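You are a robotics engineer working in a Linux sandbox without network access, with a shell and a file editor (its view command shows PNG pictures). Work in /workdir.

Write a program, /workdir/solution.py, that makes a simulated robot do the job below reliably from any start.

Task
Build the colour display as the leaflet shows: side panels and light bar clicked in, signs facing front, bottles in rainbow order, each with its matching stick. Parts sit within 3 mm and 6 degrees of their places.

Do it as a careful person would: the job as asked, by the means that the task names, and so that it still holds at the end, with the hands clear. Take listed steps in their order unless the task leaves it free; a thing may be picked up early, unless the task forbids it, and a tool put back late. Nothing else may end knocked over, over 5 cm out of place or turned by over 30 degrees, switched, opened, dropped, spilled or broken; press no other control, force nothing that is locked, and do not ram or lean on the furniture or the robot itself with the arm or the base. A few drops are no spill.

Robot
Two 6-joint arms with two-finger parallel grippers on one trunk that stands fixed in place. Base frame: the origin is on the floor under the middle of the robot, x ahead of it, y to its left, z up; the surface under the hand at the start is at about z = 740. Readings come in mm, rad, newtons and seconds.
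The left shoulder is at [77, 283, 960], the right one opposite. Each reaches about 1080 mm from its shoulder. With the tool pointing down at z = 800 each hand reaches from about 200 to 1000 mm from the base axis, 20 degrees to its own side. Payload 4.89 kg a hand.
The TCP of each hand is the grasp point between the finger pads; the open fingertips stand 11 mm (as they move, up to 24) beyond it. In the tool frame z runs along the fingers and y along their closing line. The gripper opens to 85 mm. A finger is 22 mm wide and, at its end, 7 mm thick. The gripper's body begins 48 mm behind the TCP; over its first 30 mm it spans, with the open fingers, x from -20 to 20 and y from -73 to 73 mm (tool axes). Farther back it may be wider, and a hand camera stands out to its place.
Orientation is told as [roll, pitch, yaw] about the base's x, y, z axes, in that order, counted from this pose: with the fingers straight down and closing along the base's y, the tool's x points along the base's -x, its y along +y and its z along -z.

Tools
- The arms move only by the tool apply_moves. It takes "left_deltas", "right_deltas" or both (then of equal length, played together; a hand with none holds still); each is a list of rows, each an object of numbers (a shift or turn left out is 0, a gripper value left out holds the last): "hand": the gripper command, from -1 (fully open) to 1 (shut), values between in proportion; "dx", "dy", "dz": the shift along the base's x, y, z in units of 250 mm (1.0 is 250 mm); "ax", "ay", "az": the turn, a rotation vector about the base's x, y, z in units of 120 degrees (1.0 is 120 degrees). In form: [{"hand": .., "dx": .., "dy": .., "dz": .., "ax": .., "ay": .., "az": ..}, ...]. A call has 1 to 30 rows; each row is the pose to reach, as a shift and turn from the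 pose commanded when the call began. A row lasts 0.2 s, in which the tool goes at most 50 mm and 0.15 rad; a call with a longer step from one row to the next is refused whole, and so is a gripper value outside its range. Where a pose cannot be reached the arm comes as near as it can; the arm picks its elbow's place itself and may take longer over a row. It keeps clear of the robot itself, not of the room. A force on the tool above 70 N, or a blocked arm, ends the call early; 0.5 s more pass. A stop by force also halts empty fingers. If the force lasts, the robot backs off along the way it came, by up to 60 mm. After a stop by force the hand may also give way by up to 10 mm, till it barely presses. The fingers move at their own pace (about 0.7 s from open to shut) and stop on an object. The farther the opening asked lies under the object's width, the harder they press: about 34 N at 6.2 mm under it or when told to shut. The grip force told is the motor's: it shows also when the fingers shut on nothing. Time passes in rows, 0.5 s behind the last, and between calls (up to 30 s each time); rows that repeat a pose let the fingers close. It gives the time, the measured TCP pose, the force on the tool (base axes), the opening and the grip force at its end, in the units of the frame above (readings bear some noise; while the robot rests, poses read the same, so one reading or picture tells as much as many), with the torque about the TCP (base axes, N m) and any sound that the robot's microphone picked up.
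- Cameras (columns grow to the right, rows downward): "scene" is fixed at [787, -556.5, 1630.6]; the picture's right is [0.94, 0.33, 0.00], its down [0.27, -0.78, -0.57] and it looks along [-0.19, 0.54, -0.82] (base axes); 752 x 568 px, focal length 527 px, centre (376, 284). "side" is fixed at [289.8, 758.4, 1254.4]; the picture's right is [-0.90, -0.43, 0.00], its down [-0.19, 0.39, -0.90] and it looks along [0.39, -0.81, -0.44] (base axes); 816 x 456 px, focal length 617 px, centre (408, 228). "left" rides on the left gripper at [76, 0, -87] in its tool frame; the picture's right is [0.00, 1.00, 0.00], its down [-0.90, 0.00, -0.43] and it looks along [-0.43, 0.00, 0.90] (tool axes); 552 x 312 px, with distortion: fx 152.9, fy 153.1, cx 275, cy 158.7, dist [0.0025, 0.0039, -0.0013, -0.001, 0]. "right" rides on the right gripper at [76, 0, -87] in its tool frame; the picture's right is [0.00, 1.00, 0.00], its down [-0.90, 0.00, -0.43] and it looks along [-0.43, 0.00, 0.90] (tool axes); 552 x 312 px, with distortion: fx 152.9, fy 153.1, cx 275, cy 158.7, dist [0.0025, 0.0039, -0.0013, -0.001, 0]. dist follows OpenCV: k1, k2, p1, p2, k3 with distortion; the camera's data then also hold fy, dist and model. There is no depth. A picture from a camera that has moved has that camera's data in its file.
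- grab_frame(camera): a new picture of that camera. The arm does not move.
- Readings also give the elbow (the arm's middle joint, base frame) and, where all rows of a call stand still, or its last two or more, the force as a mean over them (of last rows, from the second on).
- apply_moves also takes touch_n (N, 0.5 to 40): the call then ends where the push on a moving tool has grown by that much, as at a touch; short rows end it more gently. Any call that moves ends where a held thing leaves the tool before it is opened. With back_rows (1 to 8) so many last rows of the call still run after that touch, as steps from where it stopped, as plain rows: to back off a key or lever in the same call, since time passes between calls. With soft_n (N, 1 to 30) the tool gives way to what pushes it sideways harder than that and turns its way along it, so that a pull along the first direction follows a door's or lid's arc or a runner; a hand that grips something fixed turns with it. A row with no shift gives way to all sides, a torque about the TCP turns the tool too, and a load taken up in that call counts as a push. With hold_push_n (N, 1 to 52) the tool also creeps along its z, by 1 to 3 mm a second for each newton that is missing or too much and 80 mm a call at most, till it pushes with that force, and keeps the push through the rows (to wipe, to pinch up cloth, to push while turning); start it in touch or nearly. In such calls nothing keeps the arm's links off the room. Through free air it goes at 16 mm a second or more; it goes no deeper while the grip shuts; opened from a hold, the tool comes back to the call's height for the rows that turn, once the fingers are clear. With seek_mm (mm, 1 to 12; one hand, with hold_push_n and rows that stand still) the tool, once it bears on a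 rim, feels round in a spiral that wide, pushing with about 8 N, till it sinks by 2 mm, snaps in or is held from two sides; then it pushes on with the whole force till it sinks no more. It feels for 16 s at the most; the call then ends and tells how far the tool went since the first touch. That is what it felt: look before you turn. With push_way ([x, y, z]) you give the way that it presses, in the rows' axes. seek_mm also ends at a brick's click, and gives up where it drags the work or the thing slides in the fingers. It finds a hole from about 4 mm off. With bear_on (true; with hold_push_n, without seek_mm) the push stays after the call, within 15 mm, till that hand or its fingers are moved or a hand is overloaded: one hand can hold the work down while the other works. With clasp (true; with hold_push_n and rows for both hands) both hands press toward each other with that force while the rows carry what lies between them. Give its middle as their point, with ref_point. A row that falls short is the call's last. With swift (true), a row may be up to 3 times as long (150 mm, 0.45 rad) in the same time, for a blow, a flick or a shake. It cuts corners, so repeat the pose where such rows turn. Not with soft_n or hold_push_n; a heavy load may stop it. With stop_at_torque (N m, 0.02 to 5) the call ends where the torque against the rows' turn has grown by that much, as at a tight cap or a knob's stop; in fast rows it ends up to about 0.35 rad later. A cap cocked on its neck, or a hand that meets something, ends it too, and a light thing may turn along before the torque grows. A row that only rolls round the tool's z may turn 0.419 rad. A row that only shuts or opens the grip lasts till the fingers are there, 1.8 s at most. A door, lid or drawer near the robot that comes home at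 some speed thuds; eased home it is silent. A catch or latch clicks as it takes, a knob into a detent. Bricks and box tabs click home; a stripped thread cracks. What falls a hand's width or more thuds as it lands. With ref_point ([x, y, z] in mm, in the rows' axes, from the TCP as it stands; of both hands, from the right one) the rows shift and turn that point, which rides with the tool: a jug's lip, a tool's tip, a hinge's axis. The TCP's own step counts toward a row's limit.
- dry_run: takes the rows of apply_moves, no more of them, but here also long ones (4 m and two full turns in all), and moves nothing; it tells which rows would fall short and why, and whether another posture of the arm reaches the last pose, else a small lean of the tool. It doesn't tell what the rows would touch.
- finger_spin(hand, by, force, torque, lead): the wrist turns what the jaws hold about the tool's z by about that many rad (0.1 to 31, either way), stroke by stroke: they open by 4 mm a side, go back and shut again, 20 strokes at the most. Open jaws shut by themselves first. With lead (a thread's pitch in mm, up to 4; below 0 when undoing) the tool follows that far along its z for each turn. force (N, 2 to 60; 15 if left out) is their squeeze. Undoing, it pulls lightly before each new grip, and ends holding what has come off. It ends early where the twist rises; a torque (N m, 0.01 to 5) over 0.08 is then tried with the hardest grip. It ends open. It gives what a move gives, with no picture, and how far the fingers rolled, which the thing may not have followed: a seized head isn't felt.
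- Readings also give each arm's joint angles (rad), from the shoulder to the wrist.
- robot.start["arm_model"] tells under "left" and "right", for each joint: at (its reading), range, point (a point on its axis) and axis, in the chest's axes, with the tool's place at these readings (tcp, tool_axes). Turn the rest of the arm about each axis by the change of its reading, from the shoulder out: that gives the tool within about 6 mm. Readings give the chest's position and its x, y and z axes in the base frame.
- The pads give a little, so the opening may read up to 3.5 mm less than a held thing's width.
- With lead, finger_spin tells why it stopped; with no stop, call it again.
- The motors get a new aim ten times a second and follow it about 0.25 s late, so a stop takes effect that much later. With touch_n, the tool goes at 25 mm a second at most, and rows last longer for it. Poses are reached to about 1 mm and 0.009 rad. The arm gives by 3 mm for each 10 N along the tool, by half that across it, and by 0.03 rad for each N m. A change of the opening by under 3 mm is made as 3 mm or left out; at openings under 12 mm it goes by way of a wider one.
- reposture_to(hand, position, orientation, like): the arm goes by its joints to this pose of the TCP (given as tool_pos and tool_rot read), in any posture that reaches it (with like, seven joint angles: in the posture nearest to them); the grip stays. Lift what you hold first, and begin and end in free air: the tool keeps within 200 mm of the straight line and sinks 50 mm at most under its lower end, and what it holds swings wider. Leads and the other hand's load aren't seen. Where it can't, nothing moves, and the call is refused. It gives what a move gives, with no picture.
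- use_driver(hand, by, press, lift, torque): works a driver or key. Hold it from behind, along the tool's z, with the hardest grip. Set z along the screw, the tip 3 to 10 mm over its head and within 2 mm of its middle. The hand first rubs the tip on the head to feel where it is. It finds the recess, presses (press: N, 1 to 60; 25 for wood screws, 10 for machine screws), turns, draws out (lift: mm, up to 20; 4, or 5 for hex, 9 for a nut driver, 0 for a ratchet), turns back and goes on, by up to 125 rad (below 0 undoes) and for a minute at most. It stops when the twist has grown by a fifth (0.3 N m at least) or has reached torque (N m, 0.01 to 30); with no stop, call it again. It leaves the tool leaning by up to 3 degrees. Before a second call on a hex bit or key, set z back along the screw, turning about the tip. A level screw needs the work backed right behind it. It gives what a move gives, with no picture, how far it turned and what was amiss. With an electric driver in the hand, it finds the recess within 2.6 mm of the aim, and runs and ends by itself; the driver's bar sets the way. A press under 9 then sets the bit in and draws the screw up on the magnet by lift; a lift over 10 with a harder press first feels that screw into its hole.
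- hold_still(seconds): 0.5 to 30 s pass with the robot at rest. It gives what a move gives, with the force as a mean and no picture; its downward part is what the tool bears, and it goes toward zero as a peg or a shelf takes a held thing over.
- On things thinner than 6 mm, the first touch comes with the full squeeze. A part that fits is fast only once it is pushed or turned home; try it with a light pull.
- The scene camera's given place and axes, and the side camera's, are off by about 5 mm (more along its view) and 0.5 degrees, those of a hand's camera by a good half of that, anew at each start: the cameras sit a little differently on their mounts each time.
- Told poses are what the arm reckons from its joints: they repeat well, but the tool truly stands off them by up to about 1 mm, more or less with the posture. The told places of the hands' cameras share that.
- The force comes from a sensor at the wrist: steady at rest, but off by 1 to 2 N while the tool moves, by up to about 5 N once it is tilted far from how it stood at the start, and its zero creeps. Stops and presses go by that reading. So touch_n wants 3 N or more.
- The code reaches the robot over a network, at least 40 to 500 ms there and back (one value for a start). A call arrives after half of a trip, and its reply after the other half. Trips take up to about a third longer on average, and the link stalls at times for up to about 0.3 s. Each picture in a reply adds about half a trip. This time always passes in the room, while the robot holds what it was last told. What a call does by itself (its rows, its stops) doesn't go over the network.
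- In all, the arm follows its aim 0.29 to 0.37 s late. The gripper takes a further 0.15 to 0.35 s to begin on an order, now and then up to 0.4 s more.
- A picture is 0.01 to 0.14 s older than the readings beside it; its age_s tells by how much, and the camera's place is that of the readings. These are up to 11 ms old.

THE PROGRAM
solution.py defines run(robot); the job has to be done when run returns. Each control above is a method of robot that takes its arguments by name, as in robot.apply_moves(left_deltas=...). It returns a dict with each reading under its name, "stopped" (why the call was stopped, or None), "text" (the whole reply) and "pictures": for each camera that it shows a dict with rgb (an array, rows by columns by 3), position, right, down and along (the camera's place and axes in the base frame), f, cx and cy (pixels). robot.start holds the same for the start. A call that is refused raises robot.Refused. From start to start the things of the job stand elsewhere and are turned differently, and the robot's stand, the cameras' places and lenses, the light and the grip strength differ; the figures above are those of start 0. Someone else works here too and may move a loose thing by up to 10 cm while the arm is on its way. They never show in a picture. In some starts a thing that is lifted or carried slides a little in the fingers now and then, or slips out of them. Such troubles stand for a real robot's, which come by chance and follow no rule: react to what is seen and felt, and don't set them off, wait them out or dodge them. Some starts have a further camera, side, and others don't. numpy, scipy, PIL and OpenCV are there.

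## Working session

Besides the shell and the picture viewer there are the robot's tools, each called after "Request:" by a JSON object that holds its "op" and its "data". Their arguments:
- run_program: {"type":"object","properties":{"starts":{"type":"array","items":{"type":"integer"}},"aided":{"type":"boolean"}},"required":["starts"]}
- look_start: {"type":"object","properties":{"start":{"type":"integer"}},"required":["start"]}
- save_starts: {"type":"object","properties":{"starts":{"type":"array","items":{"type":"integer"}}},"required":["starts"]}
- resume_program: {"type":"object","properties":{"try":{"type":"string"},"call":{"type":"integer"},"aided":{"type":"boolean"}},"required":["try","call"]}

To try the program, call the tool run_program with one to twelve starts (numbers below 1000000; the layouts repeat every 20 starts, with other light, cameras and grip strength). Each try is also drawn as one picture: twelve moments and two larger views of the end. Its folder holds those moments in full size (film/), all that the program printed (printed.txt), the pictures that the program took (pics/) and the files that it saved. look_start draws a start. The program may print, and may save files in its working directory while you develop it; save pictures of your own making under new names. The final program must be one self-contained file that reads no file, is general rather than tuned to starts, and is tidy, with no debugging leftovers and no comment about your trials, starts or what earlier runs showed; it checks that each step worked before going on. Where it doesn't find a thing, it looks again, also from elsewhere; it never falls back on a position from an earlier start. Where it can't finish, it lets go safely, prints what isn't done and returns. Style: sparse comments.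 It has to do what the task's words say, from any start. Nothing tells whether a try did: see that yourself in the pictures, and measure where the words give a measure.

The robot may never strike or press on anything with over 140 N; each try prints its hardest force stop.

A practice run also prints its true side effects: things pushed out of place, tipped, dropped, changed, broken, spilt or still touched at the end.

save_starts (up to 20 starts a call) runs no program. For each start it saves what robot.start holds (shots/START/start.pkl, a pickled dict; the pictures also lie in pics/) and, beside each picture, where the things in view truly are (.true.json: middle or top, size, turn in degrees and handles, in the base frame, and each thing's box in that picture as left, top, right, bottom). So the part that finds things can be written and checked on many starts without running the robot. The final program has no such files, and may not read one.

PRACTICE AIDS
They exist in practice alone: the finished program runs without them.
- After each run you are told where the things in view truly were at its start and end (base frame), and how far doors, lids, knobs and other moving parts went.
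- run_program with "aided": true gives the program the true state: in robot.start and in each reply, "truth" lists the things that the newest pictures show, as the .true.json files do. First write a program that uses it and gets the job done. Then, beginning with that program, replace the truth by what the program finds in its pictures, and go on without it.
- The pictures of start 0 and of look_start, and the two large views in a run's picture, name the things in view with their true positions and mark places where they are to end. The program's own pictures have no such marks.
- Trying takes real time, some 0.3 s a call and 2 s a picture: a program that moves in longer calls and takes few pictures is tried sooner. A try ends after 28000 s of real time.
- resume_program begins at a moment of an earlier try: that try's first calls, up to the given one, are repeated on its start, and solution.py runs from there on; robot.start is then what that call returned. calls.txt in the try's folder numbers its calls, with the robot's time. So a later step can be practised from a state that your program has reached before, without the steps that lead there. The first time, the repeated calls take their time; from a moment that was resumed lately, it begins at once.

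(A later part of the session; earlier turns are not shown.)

Request:
{"op": "run_program", "data": {"starts": [324,325,326,327,328,329,330,333]}}

```text
start 324: the program ran to its end; ended at 1216 s after 628 calls; force stops 0; side effects: none; picture: runs/056_start324/film.png
truly, at the start (base frame, mm): upper display shelf middle [679.0, -100.0, 756.0], turned -90.0 degrees; header sign middle [695.0, -378.0, 809.0], turned -90.0 degrees; red tester bottle middle [557.0, 110.0, 784.0], turned -115.0 degrees; orange tester bottle middle [492.0, 190.0, 784.0], turned -78.0 degrees; yellow tester bottle middle [557.0, 165.0, 784.0], turned -91.0 degrees; red tester stick middle [480.0, -433.0, 788.0], turned -90.0 degrees; orange tester stick middle [530.0, -364.0, 788.0], turned -90.0 degrees; yellow tester stick middle [480.0, -295.0, 788.0], turned -90.0 degrees; green tester bottle middle [492.0, 245.0, 784.0], turned -104.0 degrees; blue tester bottle middle [557.0, 220.0, 784.0], turned -67.0 degrees; purple tester bottle middle [492.0, 85.0, 784.0], turned -80.0 degrees; pink tester bottle middle [492.0, 135.0, 784.0], turned -93.0 degrees; green tester stick middle [480.0, -387.0, 788.0], turned -90.0 degrees; blue tester stick middle [530.0, -318.0, 788.0], turned -90.0 degrees; purple tester stick middle [530.0, -410.0, 788.0], turned -90.0 degrees; pink tester stick middle [480.0, -341.0, 788.0], turned -90.0 degrees
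truly, at the end (base frame, mm): upper display shelf middle [588.0, -100.0, 830.0], turned -90.0 degrees; header sign middle [607.0, -100.0, 885.0], turned -90.0 degrees; red tester bottle middle [579.0, -18.0, 863.0], turned -114.0 degrees; orange tester bottle middle [579.0, -88.0, 863.0], turned -78.0 degrees; yellow tester bottle middle [579.0, -158.0, 863.0], turned -92.0 degrees; red tester stick middle [580.0, -51.0, 868.0], turned -90.0 degrees; orange tester stick middle [580.0, -120.0, 868.0], turned -90.0 degrees; yellow tester stick middle [580.0, -190.0, 868.0], turned -90.0 degrees; green tester bottle middle [521.0, 16.0, 791.0], turned -104.0 degrees; blue tester bottle middle [522.0, -53.0, 791.0], turned -66.0 degrees; purple tester bottle middle [522.0, -123.0, 791.0], turned -80.0 degrees; pink tester bottle middle [521.0, -194.0, 791.0], turned -93.0 degrees; green tester stick middle [523.0, -16.0, 795.0], turned -90.0 degrees; blue tester stick middle [523.0, -86.0, 795.0], turned -90.0 degrees; purple tester stick middle [523.0, -156.0, 795.0], turned -90.0 degrees; pink tester stick middle [523.0, -226.0, 795.0], turned -90.0 degrees
The display is built.

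start 325: the program ran to its end; ended at 983 s after 534 calls; force stops 0; side effects: none; picture: runs/056_start325/film.png
truly, at the start (base frame, mm): upper display shelf middle [729.0, -50.0, 756.0], turned -90.0 degrees; header sign middle [745.0, -328.0, 809.0], turned -90.0 degrees; red tester bottle middle [607.0, 160.0, 784.0], turned -115.0 degrees; orange tester bottle middle [542.0, 240.0, 784.0], turned -78.0 degrees; yellow tester bottle middle [607.0, 215.0, 784.0], turned -91.0 degrees; red tester stick middle [530.0, -383.0, 788.0], turned -90.0 degrees; orange tester stick middle [580.0, -314.0, 788.0], turned -90.0 degrees; yellow tester stick middle [530.0, -245.0, 788.0], turned -90.0 degrees; green tester bottle middle [542.0, 295.0, 784.0], turned -104.0 degrees; blue tester bottle middle [607.0, 270.0, 784.0], turned -67.0 degrees; purple tester bottle middle [542.0, 135.0, 784.0], turned -80.0 degrees; pink tester bottle middle [542.0, 185.0, 784.0], turned -93.0 degrees; green tester stick middle [530.0, -337.0, 788.0], turned -90.0 degrees; blue tester stick middle [580.0, -268.0, 788.0], turned -90.0 degrees; purple tester stick middle [580.0, -360.0, 788.0], turned -90.0 degrees; pink tester stick middle [530.0, -291.0, 788.0], turned -90.0 degrees
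truly, at the end (base frame, mm): upper display shelf middle [637.0, -50.0, 830.0], turned -90.0 degrees; header sign middle [656.0, -50.0, 885.0], turned -90.0 degrees; red tester bottle middle [629.0, 32.0, 863.0], turned -115.0 degrees; orange tester bottle middle [629.0, -38.0, 863.0], turned -78.0 degrees; yellow tester bottle middle [628.0, -109.0, 863.0], turned -91.0 degrees; red tester stick middle [629.0, -1.0, 868.0], turned -92.0 degrees; orange tester stick middle [630.0, -71.0, 868.0], turned -90.0 degrees; yellow tester stick middle [630.0, -141.0, 868.0], turned -90.0 degrees; green tester bottle middle [571.0, 67.0, 791.0], turned -104.0 degrees; blue tester bottle middle [572.0, -3.0, 791.0], turned -67.0 degrees; purple tester bottle middle [572.0, -73.0, 791.0], turned -81.0 degrees; pink tester bottle middle [571.0, -143.0, 791.0], turned -94.0 degrees; green tester stick middle [573.0, 34.0, 795.0], turned -90.0 degrees; blue tester stick middle [573.0, -36.0, 795.0], turned -90.0 degrees; purple tester stick middle [573.0, -106.0, 795.0], turned -90.0 degrees; pink tester stick middle [571.0, -176.0, 795.0], turned -91.0 degrees
The display is built.

start 326: the program ran to its end; ended at 1239 s after 724 calls; force stops 0; side effects: none; picture: runs/056_start326/film.png
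truly, at the start (base frame, mm): upper display shelf middle [729.0, -150.0, 756.0], turned -90.0 degrees; header sign middle [745.0, -428.0, 809.0], turned -90.0 degrees; red tester bottle middle [607.0, 60.0, 784.0], turned -115.0 degrees; orange tester bottle middle [542.0, 140.0, 784.0], turned -78.0 degrees; yellow tester bottle middle [607.0, 115.0, 784.0], turned -91.0 degrees; red tester stick middle [531.0, -483.0, 788.0], turned -90.0 degrees; orange tester stick middle [580.0, -414.0, 788.0], turned -90.0 degrees; yellow tester stick middle [530.0, -345.0, 788.0], turned -90.0 degrees; green tester bottle middle [542.0, 195.0, 784.0], turned -104.0 degrees; blue tester bottle middle [607.0, 170.0, 784.0], turned -67.0 degrees; purple tester bottle middle [542.0, 35.0, 784.0], turned -80.0 degrees; pink tester bottle middle [542.0, 85.0, 784.0], turned -93.0 degrees; green tester stick middle [531.0, -437.0, 788.0], turned -90.0 degrees; blue tester stick middle [580.0, -368.0, 788.0], turned -90.0 degrees; purple tester stick middle [581.0, -460.0, 788.0], turned -90.0 degrees; pink tester stick middle [530.0, -391.0, 788.0], turned -90.0 degrees
truly, at the end (base frame, mm): upper display shelf middle [637.0, -150.0, 830.0], turned -90.0 degrees; header sign middle [656.0, -151.0, 885.0], turned -90.0 degrees; red tester bottle middle [628.0, -69.0, 863.0], turned -115.0 degrees; orange tester bottle middle [628.0, -138.0, 863.0], turned -78.0 degrees; yellow tester bottle middle [628.0, -209.0, 863.0], turned -93.0 degrees; red tester stick middle [630.0, -101.0, 868.0], turned -90.0 degrees; orange tester stick middle [629.0, -171.0, 868.0], turned -90.0 degrees; yellow tester stick middle [630.0, -242.0, 868.0], turned -90.0 degrees; green tester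 bottle middle [570.0, -34.0, 791.0], turned -104.0 degrees; blue tester bottle middle [571.0, -102.0, 791.0], turned -67.0 degrees; purple tester bottle middle [571.0, -173.0, 791.0], turned -80.0 degrees; pink tester bottle middle [571.0, -243.0, 791.0], turned -93.0 degrees; green tester stick middle [573.0, -66.0, 795.0], turned -90.0 degrees; blue tester stick middle [573.0, -136.0, 795.0], turned -90.0 degrees; purple tester stick middle [573.0, -206.0, 795.0], turned -90.0 degrees; pink tester stick middle [573.0, -276.0, 795.0], turned -90.0 degrees
The display is built.

start 327: the program ran to its end; ended at 1143 s after 619 calls; force stops 0; side effects: none; picture: runs/056_start327/film.png
truly, at the start (base frame, mm): upper display shelf middle [779.0, 0.0, 756.0], turned -90.0 degrees; header sign middle [795.0, -278.0, 809.0], turned -90.0 degrees; red tester bottle middle [657.0, 210.0, 784.0], turned -115.0 degrees; orange tester bottle middle [592.0, 290.0, 784.0], turned -78.0 degrees; yellow tester bottle middle [657.0, 265.0, 784.0], turned -91.0 degrees; red tester stick middle [580.0, -333.0, 788.0], turned -90.0 degrees; orange tester stick middle [630.0, -264.0, 788.0], turned -90.0 degrees; yellow tester stick middle [580.0, -195.0, 788.0], turned -90.0 degrees; green tester bottle middle [592.0, 345.0, 784.0], turned -104.0 degrees; blue tester bottle middle [657.0, 320.0, 784.0], turned -67.0 degrees; purple tester bottle middle [592.0, 185.0, 784.0], turned -80.0 degrees; pink tester bottle middle [592.0, 235.0, 784.0], turned -93.0 degrees; green tester stick middle [580.0, -287.0, 788.0], turned -90.0 degrees; blue tester stick middle [630.0, -218.0, 788.0], turned -90.0 degrees; purple tester stick middle [630.0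, -310.0, 788.0], turned -90.0 degrees; pink tester stick middle [580.0, -241.0, 788.0], turned -90.0 degrees
truly, at the end (base frame, mm): upper display shelf middle [687.0, 0.0, 830.0], turned -90.0 degrees; header sign middle [706.0, -1.0, 885.0], turned -90.0 degrees; red tester bottle middle [679.0, 81.0, 863.0], turned -115.0 degrees; orange tester bottle middle [678.0, 11.0, 863.0], turned -78.0 degrees; yellow tester bottle middle [677.0, -59.0, 863.0], turned -92.0 degrees; red tester stick middle [679.0, 49.0, 868.0], turned -90.0 degrees; orange tester stick middle [679.0, -22.0, 868.0], turned -90.0 degrees; yellow tester stick middle [679.0, -91.0, 868.0], turned -90.0 degrees; green tester bottle middle [621.0, 117.0, 791.0], turned -104.0 degrees; blue tester bottle middle [620.0, 47.0, 791.0], turned -67.0 degrees; purple tester bottle middle [621.0, -23.0, 791.0], turned -80.0 degrees; pink tester bottle middle [620.0, -93.0, 791.0], turned -93.0 degrees; green tester stick middle [622.0, 84.0, 795.0], turned -90.0 degrees; blue tester stick middle [622.0, 14.0, 795.0], turned -90.0 degrees; purple tester stick middle [623.0, -56.0, 795.0], turned -90.0 degrees; pink tester stick middle [622.0, -126.0, 795.0], turned -90.0 degrees
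The display is built.

start 328: the program ran to its end; ended at 1013 s after 576 calls; force stops 0; side effects: none; picture: runs/056_start328/film.png
truly, at the start (base frame, mm): upper display shelf middle [732.0, -65.0, 756.0], turned -93.0 degrees; header sign middle [745.0, -378.0, 809.0], turned -90.0 degrees; red tester bottle middle [607.0, 110.0, 784.0], turned -115.0 degrees; orange tester bottle middle [542.0, 190.0, 784.0], turned -78.0 degrees; yellow tester bottle middle [607.0, 165.0, 784.0], turned -91.0 degrees; red tester stick middle [530.0, -433.0, 788.0], turned -90.0 degrees; orange tester stick middle [580.0, -364.0, 788.0], turned -90.0 degrees; yellow tester stick middle [530.0, -295.0, 788.0], turned -90.0 degrees; green tester bottle middle [542.0, 245.0, 784.0], turned -104.0 degrees; blue tester bottle middle [607.0, 220.0, 784.0], turned -67.0 degrees; purple tester bottle middle [542.0, 85.0, 784.0], turned -80.0 degrees; pink tester bottle middle [542.0, 135.0, 784.0], turned -93.0 degrees; green tester stick middle [530.0, -387.0, 788.0], turned -90.0 degrees; blue tester stick middle [580.0, -318.0, 788.0], turned -90.0 degrees; purple tester stick middle [580.0, -410.0, 788.0], turned -90.0 degrees; pink tester stick middle [530.0, -341.0, 788.0], turned -90.0 degrees
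truly, at the end (base frame, mm): upper display shelf middle [637.0, -101.0, 830.0], turned -90.0 degrees; header sign middle [656.0, -101.0, 885.0], turned -90.0 degrees; red tester bottle middle [628.0, -19.0, 863.0], turned -115.0 degrees; orange tester bottle middle [629.0, -89.0, 863.0], turned -78.0 degrees; yellow tester bottle middle [628.0, -159.0, 863.0], turned -90.0 degrees; red tester stick middle [629.0, -52.0, 868.0], turned -90.0 degrees; orange tester stick middle [629.0, -122.0, 868.0], turned -90.0 degrees; yellow tester stick middle [630.0, -192.0, 868.0], turned -90.0 degrees; green tester bottle middle [571.0, 17.0, 791.0], turned -104.0 degrees; blue tester bottle middle [572.0, -53.0, 791.0], turned -68.0 degrees; purple tester bottle middle [572.0, -123.0, 791.0], turned -79.0 degrees; pink tester bottle middle [572.0, -193.0, 791.0], turned -93.0 degrees; green tester stick middle [572.0, -16.0, 795.0], turned -90.0 degrees; blue tester stick middle [572.0, -86.0, 795.0], turned -90.0 degrees; purple tester stick middle [573.0, -156.0, 795.0], turned -90.0 degrees; pink tester stick middle [573.0, -226.0, 795.0], turned -90.0 degrees
The display is built.

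start 329: the program ran to its end; ended at 1030 s after 545 calls; force stops 0; side effects: none; picture: runs/056_start329/film.png
truly, at the start (base frame, mm): upper display shelf middle [829.0, -150.0, 756.0], turned -90.0 degrees; header sign middle [845.0, -428.0, 809.0], turned -90.0 degrees; red tester bottle middle [707.0, 60.0, 784.0], turned -115.0 degrees; orange tester bottle middle [642.0, 140.0, 784.0], turned -78.0 degrees; yellow tester bottle middle [707.0, 115.0, 784.0], turned -91.0 degrees; red tester stick middle [631.0, -483.0, 788.0], turned -90.0 degrees; orange tester stick middle [680.0, -414.0, 788.0], turned -90.0 degrees; yellow tester stick middle [630.0, -345.0, 788.0], turned -90.0 degrees; green tester bottle middle [642.0, 195.0, 784.0], turned -104.0 degrees; blue tester bottle middle [707.0, 170.0, 784.0], turned -67.0 degrees; purple tester bottle middle [642.0, 35.0, 784.0], turned -80.0 degrees; pink tester bottle middle [642.0, 85.0, 784.0], turned -93.0 degrees; green tester stick middle [631.0, -437.0, 788.0], turned -90.0 degrees; blue tester stick middle [680.0, -368.0, 788.0], turned -90.0 degrees; purple tester stick middle [681.0, -460.0, 788.0], turned -90.0 degrees; pink tester stick middle [630.0, -391.0, 788.0], turned -90.0 degrees
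truly, at the end (base frame, mm): upper display shelf middle [737.0, -150.0, 830.0], turned -90.0 degrees; header sign middle [756.0, -149.0, 885.0], turned -90.0 degrees; red tester bottle middle [728.0, -67.0, 863.0], turned -114.0 degrees; orange tester bottle middle [728.0, -139.0, 863.0], turned -78.0 degrees; yellow tester bottle middle [729.0, -209.0, 863.0], turned -91.0 degrees; red tester stick middle [731.0, -101.0, 868.0], turned -90.0 degrees; orange tester stick middle [730.0, -171.0, 868.0], turned -90.0 degrees; yellow tester stick middle [730.0, -241.0, 868.0], turned -90.0 degrees; green tester bottle middle [671.0, -33.0, 791.0], turned -103.0 degrees; blue tester bottle middle [671.0, -103.0, 791.0], turned -67.0 degrees; purple tester bottle middle [672.0, -172.0, 791.0], turned -79.0 degrees; pink tester bottle middle [671.0, -243.0, 791.0], turned -93.0 degrees; green tester stick middle [672.0, -65.0, 795.0], turned -90.0 degrees; blue tester stick middle [672.0, -136.0, 795.0], turned -90.0 degrees; purple tester stick middle [673.0, -205.0, 795.0], turned -90.0 degrees; pink tester stick middle [673.0, -276.0, 795.0], turned -90.0 degrees
The display is built.

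start 330: the program ran to its end; ended at 1627 s after 823 calls; force stops 0; side effects: none; picture: runs/056_start330/film.png
truly, at the start (base frame, mm): upper display shelf middle [729.0, -100.0, 756.0], turned -90.0 degrees; header sign middle [745.0, -378.0, 809.0], turned -90.0 degrees; red tester bottle middle [607.0, 110.0, 784.0], turned -115.0 degrees; orange tester bottle middle [542.0, 190.0, 784.0], turned -78.0 degrees; yellow tester bottle middle [607.0, 165.0, 784.0], turned -91.0 degrees; red tester stick middle [531.0, -433.0, 788.0], turned -90.0 degrees; orange tester stick middle [580.0, -364.0, 788.0], turned -90.0 degrees; yellow tester stick middle [530.0, -295.0, 788.0], turned -90.0 degrees; green tester bottle middle [542.0, 245.0, 784.0], turned -104.0 degrees; blue tester bottle middle [607.0, 220.0, 784.0], turned -67.0 degrees; purple tester bottle middle [542.0, 85.0, 784.0], turned -80.0 degrees; pink tester bottle middle [542.0, 135.0, 784.0], turned -93.0 degrees; green tester stick middle [530.0, -387.0, 788.0], turned -90.0 degrees; blue tester stick middle [580.0, -318.0, 788.0], turned -90.0 degrees; purple tester stick middle [580.0, -410.0, 788.0], turned -90.0 degrees; pink tester stick middle [530.0, -341.0, 788.0], turned -90.0 degrees
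truly, at the end (base frame, mm): upper display shelf middle [637.0, -100.0, 830.0], turned -90.0 degrees; header sign middle [656.0, -100.0, 885.0], turned -90.0 degrees; red tester bottle middle [628.0, -18.0, 863.0], turned -116.0 degrees; orange tester bottle middle [628.0, -88.0, 863.0], turned -78.0 degrees; yellow tester bottle middle [628.0, -158.0, 863.0], turned -92.0 degrees; red tester stick middle [630.0, -51.0, 868.0], turned -90.0 degrees; orange tester stick middle [630.0, -121.0, 868.0], turned -90.0 degrees; yellow tester stick middle [629.0, -191.0, 868.0], turned -90.0 degrees; green tester bottle middle [571.0, 17.0, 791.0], turned -103.0 degrees; blue tester bottle middle [571.0, -53.0, 791.0], turned -68.0 degrees; purple tester bottle middle [571.0, -123.0, 791.0], turned -81.0 degrees; pink tester bottle middle [571.0, -193.0, 791.0], turned -94.0 degrees; green tester stick middle [573.0, -16.0, 795.0], turned -90.0 degrees; blue tester stick middle [573.0, -86.0, 795.0], turned -90.0 degrees; purple tester stick middle [572.0, -156.0, 795.0], turned -90.0 degrees; pink tester stick middle [573.0, -226.0, 795.0], turned -90.0 degrees
header sign: it left the fingers
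front sign: it left the fingers
front sign: it had to be drawn to where there is more room
front sign: it doesn't go in
The display is built.

start 333: the program ran to its end; ended at 1109 s after 573 calls; force stops 0; side effects: none; picture: runs/056_start333/film.png
truly, at the start (base frame, mm): upper display shelf middle [773.0, 60.0, 756.0], turned 91.0 degrees; header sign middle [795.0, -278.0, 809.0], turned -90.0 degrees; red tester bottle middle [657.0, 210.0, 784.0], turned -115.0 degrees; orange tester bottle middle [592.0, 290.0, 784.0], turned -78.0 degrees; yellow tester bottle middle [657.0, 265.0, 784.0], turned -91.0 degrees; red tester stick middle [580.0, -333.0, 788.0], turned -90.0 degrees; orange tester stick middle [630.0, -264.0, 788.0], turned -90.0 degrees; yellow tester stick middle [580.0, -195.0, 788.0], turned -90.0 degrees; green tester bottle middle [592.0, 345.0, 784.0], turned -104.0 degrees; blue tester bottle middle [657.0, 320.0, 784.0], turned -67.0 degrees; purple tester bottle middle [592.0, 185.0, 784.0], turned -80.0 degrees; pink tester bottle middle [592.0, 235.0, 784.0], turned -93.0 degrees; green tester stick middle [580.0, -287.0, 788.0], turned -90.0 degrees; blue tester stick middle [630.0, -218.0, 788.0], turned -90.0 degrees; purple tester stick middle [630.0, -310.0, 788.0], turned -90.0 degrees; pink tester stick middle [580.0, -241.0, 788.0], turned -90.0 degrees
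truly, at the end (base frame, mm): upper display shelf middle [687.0, -1.0, 830.0], turned -90.0 degrees; header sign middle [706.0, -1.0, 885.0], turned -90.0 degrees; red tester bottle middle [678.0, 82.0, 863.0], turned -115.0 degrees; orange tester bottle middle [679.0, 11.0, 863.0], turned -78.0 degrees; yellow tester bottle middle [678.0, -59.0, 863.0], turned -91.0 degrees; red tester stick middle [680.0, 48.0, 868.0], turned -90.0 degrees; orange tester stick middle [680.0, -22.0, 868.0], turned -90.0 degrees; yellow tester stick middle [679.0, -92.0, 868.0], turned -90.0 degrees; green tester bottle middle [621.0, 117.0, 791.0], turned -104.0 degrees; blue tester bottle middle [622.0, 47.0, 791.0], turned -68.0 degrees; purple tester bottle middle [621.0, -23.0, 791.0], turned -79.0 degrees; pink tester bottle middle [622.0, -93.0, 791.0], turned -92.0 degrees; green tester stick middle [622.0, 84.0, 795.0], turned -90.0 degrees; blue tester stick middle [623.0, 14.0, 795.0], turned -90.0 degrees; purple tester stick middle [623.0, -56.0, 795.0], turned -90.0 degrees; pink tester stick middle [623.0, -126.0, 795.0], turned -90.0 degrees
The display is built.
```

```bash
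cd /workdir; cat > dev/ends.py <<'E'
import sys,glob,os,cv2,numpy as np
rows=[]
for run in sorted(glob.glob('/workdir/runs/%s_start*'%sys.argv[1])):
    P=sorted([p for p in glob.glob(run+'/pics/*.png')],key=lambda p:int(os.path.basename(p).split('_')[0]))
    a=cv2.imread(P[-3])[::-1,::-1]; b=cv2.imread(P[-2])[::-1,::-1]
    a=cv2.resize(a[90:210,230:490],None,fx=1.8,fy=1.8,interpolation=cv2.INTER_CUBIC)
    b=cv2.resize(b[90:162,150:300],None,fx=3,fy=3,interpolation=cv2.INTER_CUBIC)
    im=np.hstack([a,b]).copy(); cv2.putText(im,run[-3:],(4,18),0,.6,(0,255,255),2); rows.append(im)
while len(rows)%2: rows.append(0*rows[0])
cv2.imwrite('/workdir/v/a.png',np.vstack([np.hstack(rows[i:i+2]) for i in range(0,len(rows),2)]))
E
python3 dev/ends.py 056
```

```text
(no output)
```

View /workdir/v/a.png

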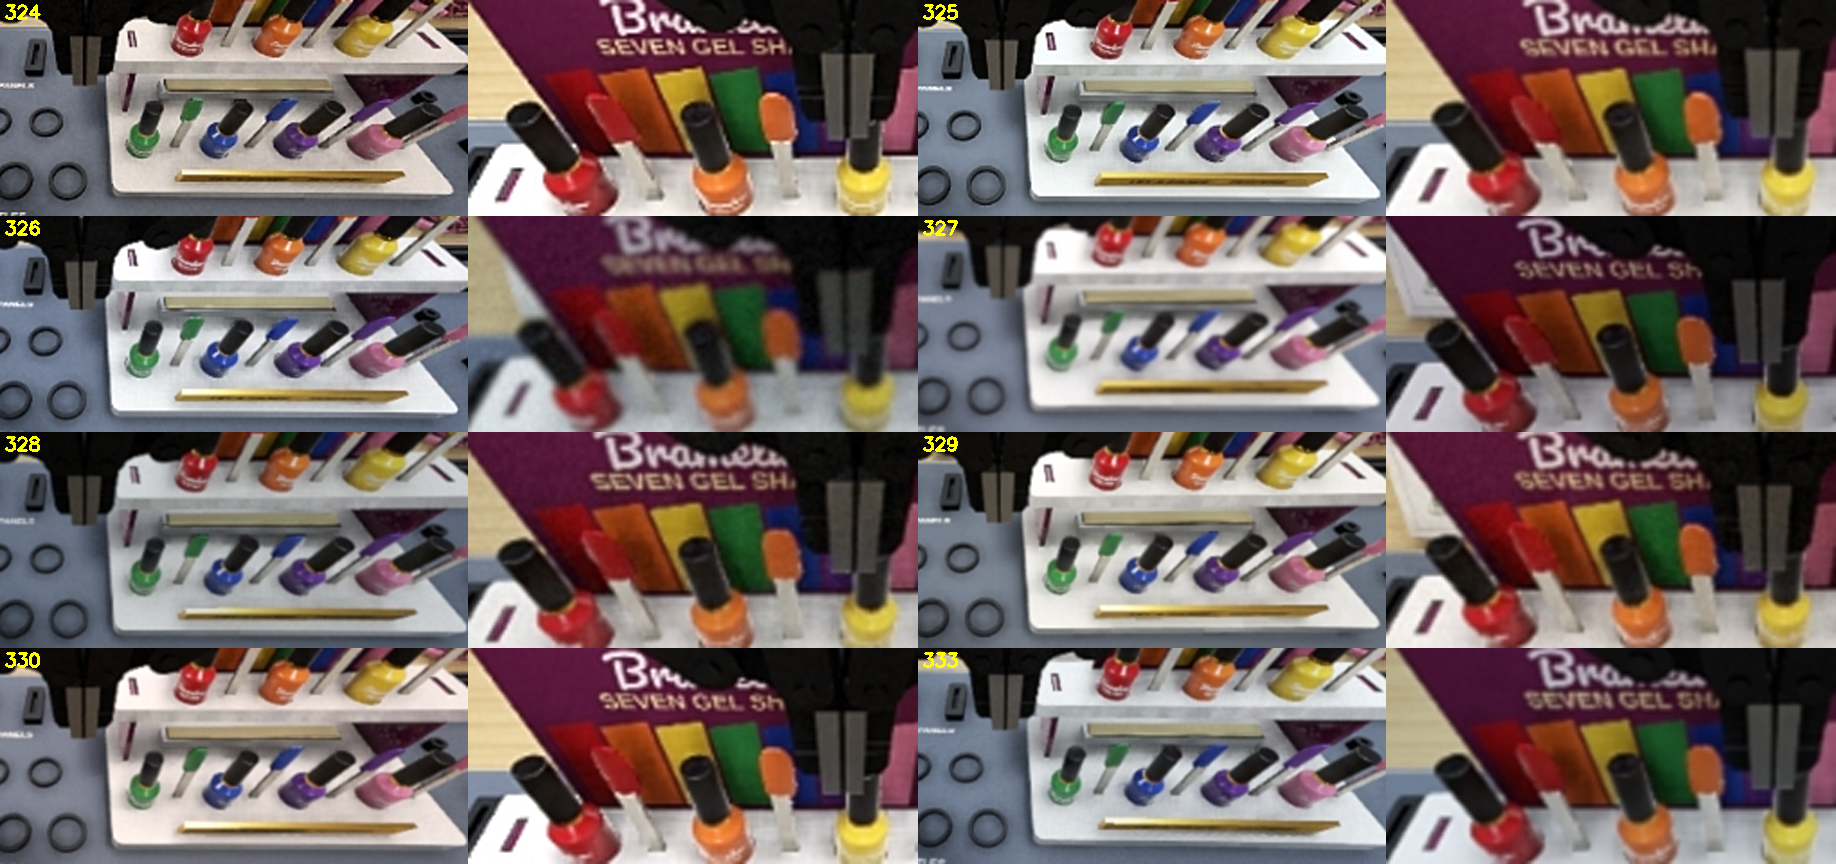

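```bash
cd /workdir; python3 - <<'E'
import glob,os,cv2,numpy as np
rows=[]
for run in sorted(glob.glob('runs/056_start*')):
    P=sorted(glob.glob(run+'/pics/*.png'),key=lambda p:int(os.path.basename(p).split('_')[0]))
    a=cv2.imread(P[-4])[::-1,::-1]; b=cv2.imread(P[-2])[::-1,::-1]
    F=sorted(glob.glob(run+'/film/*.png'))[-1]
    if run.endswith('330'):
        ims=[cv2.resize(cv2.imread(p)[::-1,::-1],(460,260),interpolation=cv2.INTER_AREA) for p in P[-24:-4]]
        for im,p in zip(ims,P[-24:-4]): cv2.putText(im,os.path.basename(p),(2,14),0,.5,(0,255,255))
        cv2.imwrite('v/a.png',np.vstack([np.hstack(ims[i:i+4]) for i in range(0,20,4)]))
E
tail -215 runs/056_start330/calls.txt | grep -c grab
```

```text
33
```

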